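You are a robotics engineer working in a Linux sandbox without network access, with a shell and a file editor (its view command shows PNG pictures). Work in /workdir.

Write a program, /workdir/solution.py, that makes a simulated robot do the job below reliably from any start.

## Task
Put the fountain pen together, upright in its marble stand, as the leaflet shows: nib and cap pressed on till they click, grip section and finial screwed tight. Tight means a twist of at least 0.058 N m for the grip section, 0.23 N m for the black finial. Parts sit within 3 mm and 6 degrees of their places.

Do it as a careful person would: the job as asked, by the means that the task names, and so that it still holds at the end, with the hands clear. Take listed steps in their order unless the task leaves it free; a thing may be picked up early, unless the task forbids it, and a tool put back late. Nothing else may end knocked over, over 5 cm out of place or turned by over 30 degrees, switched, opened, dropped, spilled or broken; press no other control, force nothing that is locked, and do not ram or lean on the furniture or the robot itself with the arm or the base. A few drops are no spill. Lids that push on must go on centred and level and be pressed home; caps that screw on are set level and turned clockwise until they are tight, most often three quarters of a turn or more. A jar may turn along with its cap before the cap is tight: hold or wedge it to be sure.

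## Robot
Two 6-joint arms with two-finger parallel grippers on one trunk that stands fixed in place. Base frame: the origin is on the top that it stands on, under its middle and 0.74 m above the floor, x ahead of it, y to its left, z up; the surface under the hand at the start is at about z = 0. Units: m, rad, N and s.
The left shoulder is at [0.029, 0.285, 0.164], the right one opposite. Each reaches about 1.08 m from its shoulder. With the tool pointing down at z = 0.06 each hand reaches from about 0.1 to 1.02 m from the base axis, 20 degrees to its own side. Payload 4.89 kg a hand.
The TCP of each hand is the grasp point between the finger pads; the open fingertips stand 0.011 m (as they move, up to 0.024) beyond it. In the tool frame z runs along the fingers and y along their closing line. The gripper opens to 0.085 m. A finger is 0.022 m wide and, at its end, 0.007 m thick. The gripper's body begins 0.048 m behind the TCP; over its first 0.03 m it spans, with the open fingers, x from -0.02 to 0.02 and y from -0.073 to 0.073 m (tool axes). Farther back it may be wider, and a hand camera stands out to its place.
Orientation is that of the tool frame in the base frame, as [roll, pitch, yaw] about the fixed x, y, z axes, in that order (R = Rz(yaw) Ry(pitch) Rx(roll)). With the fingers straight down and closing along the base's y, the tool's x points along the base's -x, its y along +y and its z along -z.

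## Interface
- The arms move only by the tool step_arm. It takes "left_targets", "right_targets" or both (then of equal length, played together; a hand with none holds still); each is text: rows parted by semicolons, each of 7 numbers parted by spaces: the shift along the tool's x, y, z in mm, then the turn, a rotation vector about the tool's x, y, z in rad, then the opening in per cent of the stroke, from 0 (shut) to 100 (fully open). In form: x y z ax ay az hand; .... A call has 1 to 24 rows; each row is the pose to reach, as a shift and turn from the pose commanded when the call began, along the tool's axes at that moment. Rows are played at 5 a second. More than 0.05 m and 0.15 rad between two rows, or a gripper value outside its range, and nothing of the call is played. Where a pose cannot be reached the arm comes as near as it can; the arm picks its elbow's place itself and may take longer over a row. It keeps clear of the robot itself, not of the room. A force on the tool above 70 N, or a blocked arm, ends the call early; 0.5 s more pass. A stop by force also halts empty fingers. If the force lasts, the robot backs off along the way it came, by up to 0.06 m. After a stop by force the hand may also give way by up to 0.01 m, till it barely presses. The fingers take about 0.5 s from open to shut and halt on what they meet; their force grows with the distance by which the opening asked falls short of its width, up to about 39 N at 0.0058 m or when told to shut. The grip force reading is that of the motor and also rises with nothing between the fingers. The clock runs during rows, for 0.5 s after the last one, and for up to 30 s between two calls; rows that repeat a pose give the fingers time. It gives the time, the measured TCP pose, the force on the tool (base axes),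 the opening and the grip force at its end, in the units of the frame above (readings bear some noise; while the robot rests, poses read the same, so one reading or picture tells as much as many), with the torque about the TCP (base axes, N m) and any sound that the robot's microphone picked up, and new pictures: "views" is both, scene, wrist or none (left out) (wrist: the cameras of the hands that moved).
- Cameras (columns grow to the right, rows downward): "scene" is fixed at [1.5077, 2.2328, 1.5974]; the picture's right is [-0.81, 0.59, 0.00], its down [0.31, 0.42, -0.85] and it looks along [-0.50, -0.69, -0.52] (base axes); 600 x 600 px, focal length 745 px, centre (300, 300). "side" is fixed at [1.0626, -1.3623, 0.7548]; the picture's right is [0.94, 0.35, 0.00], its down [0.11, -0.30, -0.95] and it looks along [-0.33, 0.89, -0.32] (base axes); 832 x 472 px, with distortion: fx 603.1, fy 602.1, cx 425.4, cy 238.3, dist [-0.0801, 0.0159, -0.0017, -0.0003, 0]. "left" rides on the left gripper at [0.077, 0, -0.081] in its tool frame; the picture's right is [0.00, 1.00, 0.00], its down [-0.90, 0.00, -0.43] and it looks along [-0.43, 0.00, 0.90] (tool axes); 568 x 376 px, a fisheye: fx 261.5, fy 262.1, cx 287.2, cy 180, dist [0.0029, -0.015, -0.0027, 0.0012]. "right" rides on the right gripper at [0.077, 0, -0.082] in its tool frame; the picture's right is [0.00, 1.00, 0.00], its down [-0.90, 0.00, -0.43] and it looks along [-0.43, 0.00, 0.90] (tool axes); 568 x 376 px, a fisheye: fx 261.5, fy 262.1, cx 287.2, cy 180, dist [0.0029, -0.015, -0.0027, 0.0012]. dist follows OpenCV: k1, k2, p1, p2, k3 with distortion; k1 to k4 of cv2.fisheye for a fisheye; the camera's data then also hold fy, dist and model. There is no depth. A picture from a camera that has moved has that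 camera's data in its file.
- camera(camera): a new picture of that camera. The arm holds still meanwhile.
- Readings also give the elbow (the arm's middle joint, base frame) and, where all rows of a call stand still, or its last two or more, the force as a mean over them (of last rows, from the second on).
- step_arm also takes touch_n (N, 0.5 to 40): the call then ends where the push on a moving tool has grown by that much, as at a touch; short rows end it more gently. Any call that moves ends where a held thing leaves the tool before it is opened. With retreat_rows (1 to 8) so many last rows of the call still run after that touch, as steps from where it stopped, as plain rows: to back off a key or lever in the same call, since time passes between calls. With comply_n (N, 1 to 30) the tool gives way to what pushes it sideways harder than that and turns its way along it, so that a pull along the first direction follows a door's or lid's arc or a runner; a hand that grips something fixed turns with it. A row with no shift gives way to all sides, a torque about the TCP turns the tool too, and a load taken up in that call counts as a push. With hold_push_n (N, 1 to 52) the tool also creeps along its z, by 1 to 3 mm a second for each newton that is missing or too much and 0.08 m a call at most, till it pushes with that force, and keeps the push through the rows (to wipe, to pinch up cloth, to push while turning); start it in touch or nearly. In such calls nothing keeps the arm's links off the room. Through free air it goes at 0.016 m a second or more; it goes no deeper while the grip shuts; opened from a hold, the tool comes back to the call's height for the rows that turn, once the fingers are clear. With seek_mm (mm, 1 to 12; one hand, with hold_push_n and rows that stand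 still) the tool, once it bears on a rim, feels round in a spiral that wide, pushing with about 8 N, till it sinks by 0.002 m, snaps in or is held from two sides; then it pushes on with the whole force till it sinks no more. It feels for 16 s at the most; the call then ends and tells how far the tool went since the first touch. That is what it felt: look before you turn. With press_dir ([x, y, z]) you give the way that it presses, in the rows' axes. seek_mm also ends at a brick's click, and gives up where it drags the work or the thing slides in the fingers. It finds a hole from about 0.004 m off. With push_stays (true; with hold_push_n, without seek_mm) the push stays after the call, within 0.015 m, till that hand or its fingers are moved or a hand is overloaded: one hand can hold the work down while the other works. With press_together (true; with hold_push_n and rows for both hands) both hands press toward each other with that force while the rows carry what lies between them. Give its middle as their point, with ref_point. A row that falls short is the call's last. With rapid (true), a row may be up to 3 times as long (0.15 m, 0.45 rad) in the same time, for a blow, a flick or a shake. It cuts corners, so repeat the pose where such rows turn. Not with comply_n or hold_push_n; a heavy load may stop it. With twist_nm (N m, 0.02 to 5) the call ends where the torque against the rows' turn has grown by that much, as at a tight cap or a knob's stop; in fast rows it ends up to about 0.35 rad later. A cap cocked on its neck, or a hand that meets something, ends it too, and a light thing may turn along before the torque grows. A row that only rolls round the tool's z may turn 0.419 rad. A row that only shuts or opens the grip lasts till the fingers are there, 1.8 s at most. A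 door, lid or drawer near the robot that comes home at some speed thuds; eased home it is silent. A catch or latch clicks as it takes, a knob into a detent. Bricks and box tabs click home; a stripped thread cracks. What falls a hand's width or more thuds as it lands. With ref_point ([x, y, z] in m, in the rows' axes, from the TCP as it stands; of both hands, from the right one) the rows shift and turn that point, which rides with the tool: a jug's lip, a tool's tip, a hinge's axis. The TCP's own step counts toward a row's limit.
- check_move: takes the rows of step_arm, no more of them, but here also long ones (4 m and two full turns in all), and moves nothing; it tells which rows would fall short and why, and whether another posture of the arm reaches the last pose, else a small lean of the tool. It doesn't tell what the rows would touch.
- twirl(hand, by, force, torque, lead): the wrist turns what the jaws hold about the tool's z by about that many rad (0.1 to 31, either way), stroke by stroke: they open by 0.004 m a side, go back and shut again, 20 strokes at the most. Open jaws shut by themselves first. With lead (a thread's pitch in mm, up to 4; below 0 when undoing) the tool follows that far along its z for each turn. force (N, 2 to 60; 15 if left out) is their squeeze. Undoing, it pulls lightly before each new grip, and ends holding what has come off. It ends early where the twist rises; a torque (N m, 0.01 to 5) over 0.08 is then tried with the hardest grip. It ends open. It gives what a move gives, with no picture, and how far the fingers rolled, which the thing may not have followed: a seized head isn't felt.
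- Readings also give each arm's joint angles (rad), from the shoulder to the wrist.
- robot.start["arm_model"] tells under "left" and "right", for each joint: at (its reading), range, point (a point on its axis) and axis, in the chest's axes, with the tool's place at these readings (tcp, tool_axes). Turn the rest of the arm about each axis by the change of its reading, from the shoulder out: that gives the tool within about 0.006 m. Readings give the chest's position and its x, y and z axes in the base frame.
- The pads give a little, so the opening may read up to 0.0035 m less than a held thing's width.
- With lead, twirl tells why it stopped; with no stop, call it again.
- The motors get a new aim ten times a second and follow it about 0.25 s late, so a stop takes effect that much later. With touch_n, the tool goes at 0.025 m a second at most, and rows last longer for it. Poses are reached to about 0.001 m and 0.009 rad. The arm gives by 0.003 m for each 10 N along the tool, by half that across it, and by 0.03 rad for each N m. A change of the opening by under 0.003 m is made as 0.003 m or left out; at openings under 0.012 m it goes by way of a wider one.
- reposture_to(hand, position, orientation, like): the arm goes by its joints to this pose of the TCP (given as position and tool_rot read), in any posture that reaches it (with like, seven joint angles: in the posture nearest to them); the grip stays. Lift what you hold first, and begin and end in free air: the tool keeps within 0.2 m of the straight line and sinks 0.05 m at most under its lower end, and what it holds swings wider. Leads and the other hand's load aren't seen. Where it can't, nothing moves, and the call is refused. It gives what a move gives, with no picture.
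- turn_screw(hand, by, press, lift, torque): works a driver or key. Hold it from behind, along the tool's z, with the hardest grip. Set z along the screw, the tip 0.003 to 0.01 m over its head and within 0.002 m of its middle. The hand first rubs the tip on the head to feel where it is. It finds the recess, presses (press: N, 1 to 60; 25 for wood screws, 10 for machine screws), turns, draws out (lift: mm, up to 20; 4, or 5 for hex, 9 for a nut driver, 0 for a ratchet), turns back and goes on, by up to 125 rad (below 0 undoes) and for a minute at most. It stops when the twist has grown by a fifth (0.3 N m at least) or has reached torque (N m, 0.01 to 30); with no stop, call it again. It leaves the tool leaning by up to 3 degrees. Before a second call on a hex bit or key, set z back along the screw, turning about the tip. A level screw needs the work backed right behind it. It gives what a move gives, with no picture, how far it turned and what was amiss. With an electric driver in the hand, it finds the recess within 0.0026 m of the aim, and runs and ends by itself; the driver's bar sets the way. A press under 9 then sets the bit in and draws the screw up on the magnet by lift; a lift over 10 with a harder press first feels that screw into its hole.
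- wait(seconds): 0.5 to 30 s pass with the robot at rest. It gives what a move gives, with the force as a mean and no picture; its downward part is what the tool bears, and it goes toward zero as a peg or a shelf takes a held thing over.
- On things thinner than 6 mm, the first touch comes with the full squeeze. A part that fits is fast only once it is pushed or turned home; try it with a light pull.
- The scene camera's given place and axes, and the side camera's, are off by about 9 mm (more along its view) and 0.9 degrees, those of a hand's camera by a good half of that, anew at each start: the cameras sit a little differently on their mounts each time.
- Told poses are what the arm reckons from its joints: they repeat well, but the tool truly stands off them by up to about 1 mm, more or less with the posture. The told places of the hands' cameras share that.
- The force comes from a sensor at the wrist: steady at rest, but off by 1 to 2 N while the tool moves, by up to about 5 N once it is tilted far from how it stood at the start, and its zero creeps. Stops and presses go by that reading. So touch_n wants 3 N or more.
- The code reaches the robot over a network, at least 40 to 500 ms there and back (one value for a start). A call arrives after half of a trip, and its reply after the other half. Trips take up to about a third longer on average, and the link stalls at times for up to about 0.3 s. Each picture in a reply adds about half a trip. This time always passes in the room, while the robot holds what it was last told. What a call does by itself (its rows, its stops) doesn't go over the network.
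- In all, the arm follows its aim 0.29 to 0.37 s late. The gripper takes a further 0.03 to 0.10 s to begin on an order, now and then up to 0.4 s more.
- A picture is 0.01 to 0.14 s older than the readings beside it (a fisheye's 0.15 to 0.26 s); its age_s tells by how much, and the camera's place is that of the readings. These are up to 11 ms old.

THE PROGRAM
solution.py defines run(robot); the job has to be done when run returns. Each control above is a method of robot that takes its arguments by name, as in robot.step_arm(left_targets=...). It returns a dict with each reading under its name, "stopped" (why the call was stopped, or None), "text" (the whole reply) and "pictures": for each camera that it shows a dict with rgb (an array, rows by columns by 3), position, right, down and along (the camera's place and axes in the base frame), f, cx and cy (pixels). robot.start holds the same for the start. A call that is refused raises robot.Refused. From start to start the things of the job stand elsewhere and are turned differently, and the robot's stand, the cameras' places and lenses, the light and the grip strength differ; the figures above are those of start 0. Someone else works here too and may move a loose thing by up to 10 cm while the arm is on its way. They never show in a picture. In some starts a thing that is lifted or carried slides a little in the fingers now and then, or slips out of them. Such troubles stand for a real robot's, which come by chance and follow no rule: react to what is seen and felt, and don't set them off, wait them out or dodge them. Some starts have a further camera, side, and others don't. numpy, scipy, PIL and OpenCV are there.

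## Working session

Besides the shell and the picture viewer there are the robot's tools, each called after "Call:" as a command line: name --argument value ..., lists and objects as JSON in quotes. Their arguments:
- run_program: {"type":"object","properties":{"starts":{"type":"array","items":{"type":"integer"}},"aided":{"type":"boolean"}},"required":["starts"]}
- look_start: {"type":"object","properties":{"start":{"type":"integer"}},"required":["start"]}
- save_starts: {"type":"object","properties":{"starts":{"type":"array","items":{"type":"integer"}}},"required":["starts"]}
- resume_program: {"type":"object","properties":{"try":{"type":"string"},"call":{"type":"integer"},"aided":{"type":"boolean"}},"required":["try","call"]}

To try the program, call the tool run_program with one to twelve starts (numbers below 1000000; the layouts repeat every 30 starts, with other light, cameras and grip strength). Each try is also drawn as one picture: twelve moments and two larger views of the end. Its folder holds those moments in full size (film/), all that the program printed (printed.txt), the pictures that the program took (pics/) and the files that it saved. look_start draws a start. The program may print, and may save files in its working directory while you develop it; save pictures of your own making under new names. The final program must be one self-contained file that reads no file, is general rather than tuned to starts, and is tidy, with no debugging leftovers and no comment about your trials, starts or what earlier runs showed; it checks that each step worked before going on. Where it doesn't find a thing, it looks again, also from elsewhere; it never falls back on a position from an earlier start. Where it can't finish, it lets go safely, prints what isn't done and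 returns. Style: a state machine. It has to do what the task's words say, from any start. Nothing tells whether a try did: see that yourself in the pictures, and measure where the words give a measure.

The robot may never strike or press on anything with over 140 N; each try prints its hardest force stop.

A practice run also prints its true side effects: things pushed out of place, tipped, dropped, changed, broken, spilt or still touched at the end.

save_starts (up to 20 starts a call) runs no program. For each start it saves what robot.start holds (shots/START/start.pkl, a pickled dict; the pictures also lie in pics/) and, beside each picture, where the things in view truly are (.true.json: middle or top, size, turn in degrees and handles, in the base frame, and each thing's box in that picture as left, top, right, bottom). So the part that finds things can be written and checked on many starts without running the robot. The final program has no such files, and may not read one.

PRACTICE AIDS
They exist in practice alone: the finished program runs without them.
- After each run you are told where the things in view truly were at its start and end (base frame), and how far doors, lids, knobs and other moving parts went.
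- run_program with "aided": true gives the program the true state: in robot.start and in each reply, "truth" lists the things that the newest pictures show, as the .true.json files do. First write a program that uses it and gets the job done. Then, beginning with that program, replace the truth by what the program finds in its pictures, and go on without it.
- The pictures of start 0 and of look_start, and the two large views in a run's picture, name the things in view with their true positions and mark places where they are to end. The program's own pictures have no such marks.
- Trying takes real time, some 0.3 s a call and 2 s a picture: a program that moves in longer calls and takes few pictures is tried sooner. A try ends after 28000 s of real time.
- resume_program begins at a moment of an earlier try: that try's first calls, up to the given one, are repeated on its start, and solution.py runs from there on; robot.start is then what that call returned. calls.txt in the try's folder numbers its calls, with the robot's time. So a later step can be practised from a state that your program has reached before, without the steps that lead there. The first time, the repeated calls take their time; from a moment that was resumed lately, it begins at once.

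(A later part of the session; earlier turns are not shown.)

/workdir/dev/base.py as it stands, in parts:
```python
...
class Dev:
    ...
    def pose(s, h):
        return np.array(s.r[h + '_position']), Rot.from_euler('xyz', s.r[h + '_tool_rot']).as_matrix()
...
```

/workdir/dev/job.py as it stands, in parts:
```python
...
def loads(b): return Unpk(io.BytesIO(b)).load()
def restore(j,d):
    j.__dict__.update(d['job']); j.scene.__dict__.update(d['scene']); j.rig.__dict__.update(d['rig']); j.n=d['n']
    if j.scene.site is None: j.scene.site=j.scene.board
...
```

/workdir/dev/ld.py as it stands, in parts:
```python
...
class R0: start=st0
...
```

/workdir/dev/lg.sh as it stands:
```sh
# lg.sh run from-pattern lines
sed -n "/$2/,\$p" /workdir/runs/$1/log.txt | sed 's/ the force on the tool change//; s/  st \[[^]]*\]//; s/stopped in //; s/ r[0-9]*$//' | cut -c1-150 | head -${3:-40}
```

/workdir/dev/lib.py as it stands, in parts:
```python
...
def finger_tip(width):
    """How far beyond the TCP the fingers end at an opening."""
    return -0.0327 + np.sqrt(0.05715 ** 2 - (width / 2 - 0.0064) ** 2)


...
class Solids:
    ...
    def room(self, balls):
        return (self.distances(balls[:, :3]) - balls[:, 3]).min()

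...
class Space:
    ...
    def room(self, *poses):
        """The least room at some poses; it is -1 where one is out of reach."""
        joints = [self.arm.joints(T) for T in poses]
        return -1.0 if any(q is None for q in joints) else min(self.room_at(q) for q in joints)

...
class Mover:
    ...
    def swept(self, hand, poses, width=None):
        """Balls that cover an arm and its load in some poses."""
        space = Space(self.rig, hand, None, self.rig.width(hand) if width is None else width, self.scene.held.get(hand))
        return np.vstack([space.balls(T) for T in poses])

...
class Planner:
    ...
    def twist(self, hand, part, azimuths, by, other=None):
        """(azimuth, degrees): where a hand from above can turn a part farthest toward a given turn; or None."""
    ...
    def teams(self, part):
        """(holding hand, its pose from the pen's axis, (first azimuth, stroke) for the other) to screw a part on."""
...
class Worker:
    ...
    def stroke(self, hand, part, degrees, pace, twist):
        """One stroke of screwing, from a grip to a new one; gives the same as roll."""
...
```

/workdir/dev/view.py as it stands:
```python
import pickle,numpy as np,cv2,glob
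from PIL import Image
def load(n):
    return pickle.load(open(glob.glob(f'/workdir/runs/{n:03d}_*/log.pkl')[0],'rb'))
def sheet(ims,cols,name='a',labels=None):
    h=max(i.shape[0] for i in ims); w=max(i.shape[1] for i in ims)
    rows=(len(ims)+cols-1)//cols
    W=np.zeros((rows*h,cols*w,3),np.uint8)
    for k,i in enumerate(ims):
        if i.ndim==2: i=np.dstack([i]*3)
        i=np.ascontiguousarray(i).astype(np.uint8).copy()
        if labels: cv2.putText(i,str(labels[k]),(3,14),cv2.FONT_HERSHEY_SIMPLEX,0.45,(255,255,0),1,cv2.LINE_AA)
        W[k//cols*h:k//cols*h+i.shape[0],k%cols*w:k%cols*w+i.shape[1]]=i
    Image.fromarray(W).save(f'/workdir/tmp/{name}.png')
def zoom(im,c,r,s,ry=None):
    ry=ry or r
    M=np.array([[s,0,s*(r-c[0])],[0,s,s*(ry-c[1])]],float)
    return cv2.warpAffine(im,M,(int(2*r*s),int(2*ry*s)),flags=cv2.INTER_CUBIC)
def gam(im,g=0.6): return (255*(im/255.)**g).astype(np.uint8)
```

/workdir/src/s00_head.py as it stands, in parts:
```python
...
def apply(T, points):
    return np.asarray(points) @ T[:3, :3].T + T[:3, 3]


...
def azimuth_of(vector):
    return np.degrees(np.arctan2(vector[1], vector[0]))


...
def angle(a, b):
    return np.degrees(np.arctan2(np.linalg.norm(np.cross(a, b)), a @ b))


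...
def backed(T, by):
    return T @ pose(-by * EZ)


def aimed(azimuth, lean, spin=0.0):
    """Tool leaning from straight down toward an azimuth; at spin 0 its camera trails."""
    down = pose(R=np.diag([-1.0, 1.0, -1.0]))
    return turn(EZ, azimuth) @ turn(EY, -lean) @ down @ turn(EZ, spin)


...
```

Call:
run_program --starts '[43,56,49,51,55,34,42,45,57,50]' --aided true

```text
start 43: the program ran to its end; ended at 1183 s after 598 calls; force stops 0; side effects: none; picture: runs/052_start43/film.png
truly, at the start (base frame, m): pen barrel middle [0.595, -0.02, 0.053], turned 90.0 degrees; ink cartridge middle [0.595, -0.1, 0.05], turned 90.0 degrees; gold band middle [0.495, -0.02, 0.024], turned 90.0 degrees; pocket clip middle [0.469, 0.304, 0.018], turned 21.0 degrees; grip section middle [0.604, 0.051, 0.016], turned 53.0 degrees; gold nib middle [0.685, 0.331, 0.014], turned -36.0 degrees; teal pen cap middle [0.454, 0.175, 0.019], turned 6.0 degrees; black finial middle [0.613, 0.214, 0.02], turned -78.0 degrees; marble pen stand middle [0.505, 0.1, 0.035], turned 90.0 degrees; fountain pen board middle [0.515, 0.1, 0.03], turned 90.0 degrees
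truly, at the end (base frame, m): pen barrel middle [0.505, 0.1, 0.075], turned 136.0 degrees; ink cartridge middle [0.504, 0.1, 0.084], turned 138.0 degrees; gold band middle [0.505, 0.1, 0.104], turned 136.0 degrees; pocket clip middle [0.507, 0.099, 0.154], turned 91.0 degrees; grip section middle [0.505, 0.1, 0.121], turned -2.0 degrees; gold nib middle [0.505, 0.1, 0.146], turned 94.0 degrees; teal pen cap middle [0.505, 0.1, 0.145], turned -115.0 degrees; black finial middle [0.505, 0.1, 0.185], turned -65.0 degrees
The pen is put together.
calls 598 clock 1183 real 2850 {'nib SEARCH': 2, 'nial LAY_DOWN': 1}

start 56: the program ran to its end; ended at 1544 s after 651 calls; force stops 0; side effects: none; picture: runs/052_start56/film.png
truly, at the start (base frame, m): pen barrel middle [0.545, -0.07, 0.053], turned 90.0 degrees; ink cartridge middle [0.545, -0.15, 0.05], turned 90.0 degrees; gold band middle [0.445, -0.07, 0.024], turned 90.0 degrees; pocket clip middle [0.556, 0.005, 0.018], turned -55.0 degrees; grip section middle [0.524, 0.08, 0.016], turned -17.0 degrees; gold nib middle [0.511, 0.282, 0.014], turned 44.0 degrees; teal pen cap middle [0.383, 0.326, 0.019], turned 78.0 degrees; black finial middle [0.556, 0.266, 0.02], turned 46.0 degrees; marble pen stand middle [0.455, 0.05, 0.035], turned 90.0 degrees; fountain pen board middle [0.465, 0.05, 0.03], turned 90.0 degrees; fountain pen leaflet middle [0.189, 0.05, 0.133], turned 90.0 degrees
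truly, at the end (base frame, m): pen barrel middle [0.455, 0.05, 0.075], turned -163.0 degrees; ink cartridge middle [0.454, 0.049, 0.084], turned -173.0 degrees; gold band middle [0.455, 0.049, 0.104], turned -173.0 degrees; pocket clip middle [0.457, 0.05, 0.154], turned 90.0 degrees; grip section middle [0.455, 0.05, 0.121], turned 58.0 degrees; gold nib middle [0.455, 0.05, 0.146], turned 93.0 degrees; teal pen cap middle [0.455, 0.05, 0.145], turned -158.0 degrees; black finial middle [0.455, 0.05, 0.185], turned 49.0 degrees
The pen is put together.
calls 651 clock 1544 real 3432 {'nib SHOVE': 1, 'nib LAY_DOWN': 1, 'clip RECOVER': 2, 'clip SEARCH': 4, 'clip LAY_DOWN': 2, 'nial LAY_DOWN': 1}

start 49: the program ran to its end; ended at 1248 s after 564 calls; force stops 0; side effects: none; picture: runs/052_start49/film.png
truly, at the start (base frame, m): pen barrel middle [0.545, -0.22, 0.053], turned 90.0 degrees; ink cartridge middle [0.545, -0.3, 0.05], turned 90.0 degrees; gold band middle [0.445, -0.22, 0.024], turned 90.0 degrees; pocket clip middle [0.383, -0.217, 0.018], turned -3.0 degrees; grip section middle [0.638, -0.281, 0.016], turned 86.0 degrees; gold nib middle [0.48, 0.193, 0.014], turned 82.0 degrees; teal pen cap middle [0.539, -0.091, 0.019], turned -68.0 degrees; black finial middle [0.373, 0.122, 0.018], turned 140.0 degrees; fountain pen leaflet middle [0.189, -0.1, 0.133], turned 90.0 degrees; marble pen stand middle [0.455, -0.1, 0.035], turned 90.0 degrees; fountain pen board middle [0.465, -0.1, 0.03], turned 90.0 degrees
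truly, at the end (base frame, m): pen barrel middle [0.455, -0.1, 0.075], turned 113.0 degrees; ink cartridge middle [0.456, -0.1, 0.084], turned 103.0 degrees; gold band middle [0.455, -0.1, 0.104], turned 113.0 degrees; pocket clip middle [0.457, -0.1, 0.154], turned 90.0 degrees; grip section middle [0.455, -0.1, 0.121], turned 61.0 degrees; gold nib middle [0.455, -0.1, 0.146], turned 91.0 degrees; teal pen cap middle [0.455, -0.1, 0.145], turned 96.0 degrees; black finial middle [0.455, -0.1, 0.185], turned 109.0 degrees
The pen is put together.
calls 564 clock 1248 real 3053 {'nib RECOVER': 1}

start 51: the program ran to its end; ended at 1265 s after 573 calls; force stops 0; side effects: none; picture: runs/052_start51/film.png
truly, at the start (base frame, m): pen barrel middle [0.545, -0.12, 0.053], turned 90.0 degrees; ink cartridge middle [0.545, -0.2, 0.05], turned 90.0 degrees; gold band middle [0.445, -0.12, 0.024], turned 90.0 degrees; pocket clip middle [0.391, 0.003, 0.018], turned 102.0 degrees; grip section middle [0.544, 0.062, 0.016], turned 87.0 degrees; gold nib middle [0.449, 0.259, 0.014], turned 47.0 degrees; teal pen cap middle [0.36, 0.142, 0.019], turned 13.0 degrees; black finial middle [0.624, 0.021, 0.018], turned 90.0 degrees; marble pen stand middle [0.455, 0.0, 0.035], turned 90.0 degrees; fountain pen board middle [0.465, 0.0, 0.03], turned 90.0 degrees
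truly, at the end (base frame, m): pen barrel middle [0.456, -0.001, 0.075], turned 112.0 degrees; ink cartridge middle [0.456, -0.001, 0.084], turned 120.0 degrees; gold band middle [0.455, -0.001, 0.104], turned 95.0 degrees; pocket clip middle [0.457, -0.001, 0.154], turned 90.0 degrees; grip section middle [0.456, -0.001, 0.121], turned -21.0 degrees; gold nib middle [0.456, -0.001, 0.146], turned 90.0 degrees; teal pen cap middle [0.456, -0.001, 0.145], turned 86.0 degrees; black finial middle [0.456, -0.001, 0.185], turned 60.0 degrees
The pen is put together.
calls 573 clock 1265 real 3141 {'cap RECOVER': 1, 'cap SEARCH': 2, 'clip SHOVE': 1}

start 55: the program ran to its end; ended at 1406 s after 628 calls; force stops 0; side effects: none; picture: runs/052_start55/film.png
truly, at the start (base frame, m): pen barrel middle [0.545, -0.07, 0.053], turned 90.0 degrees; ink cartridge middle [0.545, -0.15, 0.05], turned 90.0 degrees; gold band middle [0.445, -0.07, 0.024], turned 90.0 degrees; pocket clip middle [0.634, -0.019, 0.008], turned -76.0 degrees; grip section middle [0.611, 0.037, 0.016], turned 87.0 degrees; gold nib middle [0.422, 0.326, 0.014], turned 9.0 degrees; teal pen cap middle [0.372, 0.214, 0.019], turned 76.0 degrees; black finial middle [0.37, -0.012, 0.018], turned 72.0 degrees; marble pen stand middle [0.455, 0.05, 0.035], turned 90.0 degrees; fountain pen board middle [0.465, 0.05, 0.03], turned 90.0 degrees; fountain pen leaflet middle [0.189, 0.05, 0.133], turned 90.0 degrees
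truly, at the end (base frame, m): pen barrel middle [0.455, 0.05, 0.075], turned -158.0 degrees; ink cartridge middle [0.455, 0.049, 0.084], turned -158.0 degrees; gold band middle [0.455, 0.05, 0.104], turned -159.0 degrees; pocket clip middle [0.456, 0.05, 0.155], turned 89.0 degrees; grip section middle [0.455, 0.05, 0.121], turned 65.0 degrees; teal pen cap middle [0.455, 0.05, 0.146], turned -158.0 degrees; black finial middle [0.455, 0.05, 0.186], turned 69.0 degrees
The pen is put together.
calls 628 clock 1406 real 3210 {'clip SEARCH': 4, 'clip SHOVE': 1, 'clip LAY_DOWN': 2, 'clip RECOVER': 1}

start 34: the program ran to its end; ended at 1302 s after 511 calls; force stops 0; side effects: none; picture: runs/052_start34/film.png
truly, at the start (base frame, m): pen barrel middle [0.595, -0.07, 0.053], turned 90.0 degrees; ink cartridge middle [0.595, -0.15, 0.05], turned 90.0 degrees; gold band middle [0.495, -0.07, 0.024], turned 90.0 degrees; pocket clip middle [0.681, -0.102, 0.008], turned 96.0 degrees; grip section middle [0.588, 0.115, 0.016], turned 3.0 degrees; gold nib middle [0.655, -0.064, 0.014], turned 47.0 degrees; teal pen cap middle [0.668, 0.219, 0.019], turned -71.0 degrees; black finial middle [0.574, 0.148, 0.018], turned 124.0 degrees; marble pen stand middle [0.505, 0.05, 0.035], turned 90.0 degrees; fountain pen board middle [0.515, 0.05, 0.03], turned 90.0 degrees; fountain pen leaflet middle [0.239, 0.05, 0.133], turned 90.0 degrees
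truly, at the end (base frame, m): pen barrel middle [0.505, 0.05, 0.075], turned -120.0 degrees; ink cartridge middle [0.506, 0.05, 0.084], turned -122.0 degrees; pocket clip middle [0.507, 0.05, 0.154], turned 91.0 degrees; grip section middle [0.505, 0.05, 0.121], turned 124.0 degrees; gold nib middle [0.505, 0.05, 0.146], turned 96.0 degrees; teal pen cap middle [0.505, 0.05, 0.145], turned -171.0 degrees; black finial middle [0.505, 0.05, 0.185], turned 132.0 degrees
The pen is put together.
calls 511 clock 1302 real 3116 {}

start 42: the program ran to its end; ended at 1417 s after 555 calls; force stops 0; side effects: none; picture: runs/052_start42/film.png
truly, at the start (base frame, m): pen barrel middle [0.545, -0.02, 0.053], turned 90.0 degrees; ink cartridge middle [0.545, -0.1, 0.05], turned 90.0 degrees; gold band middle [0.445, -0.02, 0.024], turned 90.0 degrees; pocket clip middle [0.393, 0.234, 0.018], turned 57.0 degrees; grip section middle [0.508, -0.077, 0.016], turned -53.0 degrees; gold nib middle [0.511, 0.369, 0.014], turned -78.0 degrees; teal pen cap middle [0.594, 0.016, 0.019], turned -80.0 degrees; black finial middle [0.585, 0.35, 0.018], turned 35.0 degrees; marble pen stand middle [0.455, 0.1, 0.035], turned 90.0 degrees; fountain pen board middle [0.465, 0.1, 0.03], turned 90.0 degrees; fountain pen leaflet middle [0.189, 0.1, 0.133], turned 90.0 degrees
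truly, at the end (base frame, m): pen barrel middle [0.455, 0.1, 0.075], turned 96.0 degrees; ink cartridge middle [0.456, 0.1, 0.084], turned 100.0 degrees; gold band middle [0.456, 0.1, 0.104], turned 96.0 degrees; pocket clip middle [0.457, 0.1, 0.154], turned 91.0 degrees; grip section middle [0.455, 0.1, 0.121], turned -11.0 degrees; gold nib middle [0.455, 0.1, 0.146], turned 87.0 degrees; teal pen cap middle [0.455, 0.1, 0.145], turned 30.0 degrees; black finial middle [0.455, 0.1, 0.185], turned 40.0 degrees
The pen is put together.
calls 555 clock 1417 real 3113 {'cap RECOVER': 1, 'cap SEARCH': 2, 'nial LAY_DOWN': 1}

start 45: the program ran to its end; ended at 1218 s after 540 calls; force stops 0; side effects: none; picture: runs/052_start45/film.png
truly, at the start (base frame, m): pen barrel middle [0.595, -0.02, 0.053], turned 90.0 degrees; ink cartridge middle [0.595, -0.1, 0.05], turned 90.0 degrees; gold band middle [0.495, -0.02, 0.024], turned 90.0 degrees; pocket clip middle [0.406, 0.312, 0.018], turned 20.0 degrees; grip section middle [0.677, 0.033, 0.016], turned -45.0 degrees; gold nib middle [0.611, 0.321, 0.014], turned 26.0 degrees; teal pen cap middle [0.447, 0.315, 0.019], turned -92.0 degrees; black finial middle [0.526, 0.365, 0.018], turned -134.0 degrees; marble pen stand middle [0.505, 0.1, 0.035], turned 90.0 degrees; fountain pen board middle [0.515, 0.1, 0.03], turned 90.0 degrees; fountain pen leaflet middle [0.239, 0.1, 0.133], turned 90.0 degrees
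truly, at the end (base frame, m): pen barrel middle [0.505, 0.1, 0.075], turned 136.0 degrees; ink cartridge middle [0.505, 0.099, 0.084], turned 138.0 degrees; gold band middle [0.505, 0.1, 0.104], turned 133.0 degrees; pocket clip middle [0.507, 0.1, 0.154], turned 92.0 degrees; grip section middle [0.505, 0.1, 0.121], turned 26.0 degrees; gold nib middle [0.505, 0.1, 0.146], turned 94.0 degrees; teal pen cap middle [0.505, 0.1, 0.145], turned 125.0 degrees; black finial middle [0.505, 0.1, 0.185], turned -121.0 degrees
The pen is put together.
calls 540 clock 1217 real 3016 {'nib LAY_DOWN': 1}

start 57: the program ran to its end; ended at 1341 s after 579 calls; force stops 0; side effects: none; picture: runs/052_start57/film.png
truly, at the start (base frame, m): pen barrel middle [0.545, -0.17, 0.053], turned 90.0 degrees; ink cartridge middle [0.545, -0.25, 0.05], turned 90.0 degrees; gold band middle [0.445, -0.17, 0.024], turned 90.0 degrees; pocket clip middle [0.416, 0.026, 0.018], turned 168.0 degrees; grip section middle [0.557, -0.072, 0.016], turned 21.0 degrees; gold nib middle [0.524, 0.145, 0.014], turned -12.0 degrees; teal pen cap middle [0.579, 0.015, 0.019], turned -3.0 degrees; black finial middle [0.362, 0.19, 0.018], turned 145.0 degrees; marble pen stand middle [0.455, -0.05, 0.035], turned 90.0 degrees; fountain pen board middle [0.465, -0.05, 0.03], turned 90.0 degrees; fountain pen leaflet middle [0.189, -0.05, 0.133], turned 90.0 degrees
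truly, at the end (base frame, m): pen barrel middle [0.456, -0.049, 0.075], turned 163.0 degrees; ink cartridge middle [0.455, -0.05, 0.084], turned 165.0 degrees; gold band middle [0.456, -0.05, 0.104], turned 160.0 degrees; pocket clip middle [0.457, -0.05, 0.154], turned 91.0 degrees; grip section middle [0.456, -0.049, 0.121], turned 84.0 degrees; teal pen cap middle [0.456, -0.049, 0.145], turned -132.0 degrees; black finial middle [0.456, -0.049, 0.185], turned 158.0 degrees
The pen is put together.
calls 579 clock 1341 real 2961 {'nib SHOVE': 1}

start 50: the program ran to its end; ended at 1502 s after 655 calls; force stops 0; side effects: none; picture: runs/052_start50/film.png
truly, at the start (base frame, m): pen barrel middle [0.545, -0.22, 0.053], turned 90.0 degrees; ink cartridge middle [0.545, -0.3, 0.05], turned 90.0 degrees; gold band middle [0.445, -0.22, 0.024], turned 90.0 degrees; pocket clip middle [0.601, 0.1, 0.018], turned 27.0 degrees; grip section middle [0.635, -0.265, 0.016], turned 16.0 degrees; gold nib middle [0.566, 0.135, 0.014], turned 28.0 degrees; teal pen cap middle [0.399, -0.187, 0.019], turned 36.0 degrees; black finial middle [0.573, -0.092, 0.018], turned -99.0 degrees; fountain pen leaflet middle [0.189, -0.1, 0.133], turned 90.0 degrees; marble pen stand middle [0.455, -0.1, 0.035], turned 90.0 degrees; fountain pen board middle [0.465, -0.1, 0.03], turned 90.0 degrees
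truly, at the end (base frame, m): pen barrel middle [0.455, -0.102, 0.075], turned 140.0 degrees; ink cartridge middle [0.455, -0.102, 0.084], turned 146.0 degrees; gold band middle [0.455, -0.102, 0.104], turned 141.0 degrees; pocket clip middle [0.457, -0.102, 0.154], turned 91.0 degrees; grip section middle [0.456, -0.102, 0.121], turned 58.0 degrees; gold nib middle [0.456, -0.102, 0.146], turned 88.0 degrees; teal pen cap middle [0.456, -0.102, 0.145], turned 94.0 degrees; black finial middle [0.456, -0.102, 0.185], turned -30.0 degrees
The pen is put together.
calls 655 clock 1502 real 3250 {}
```

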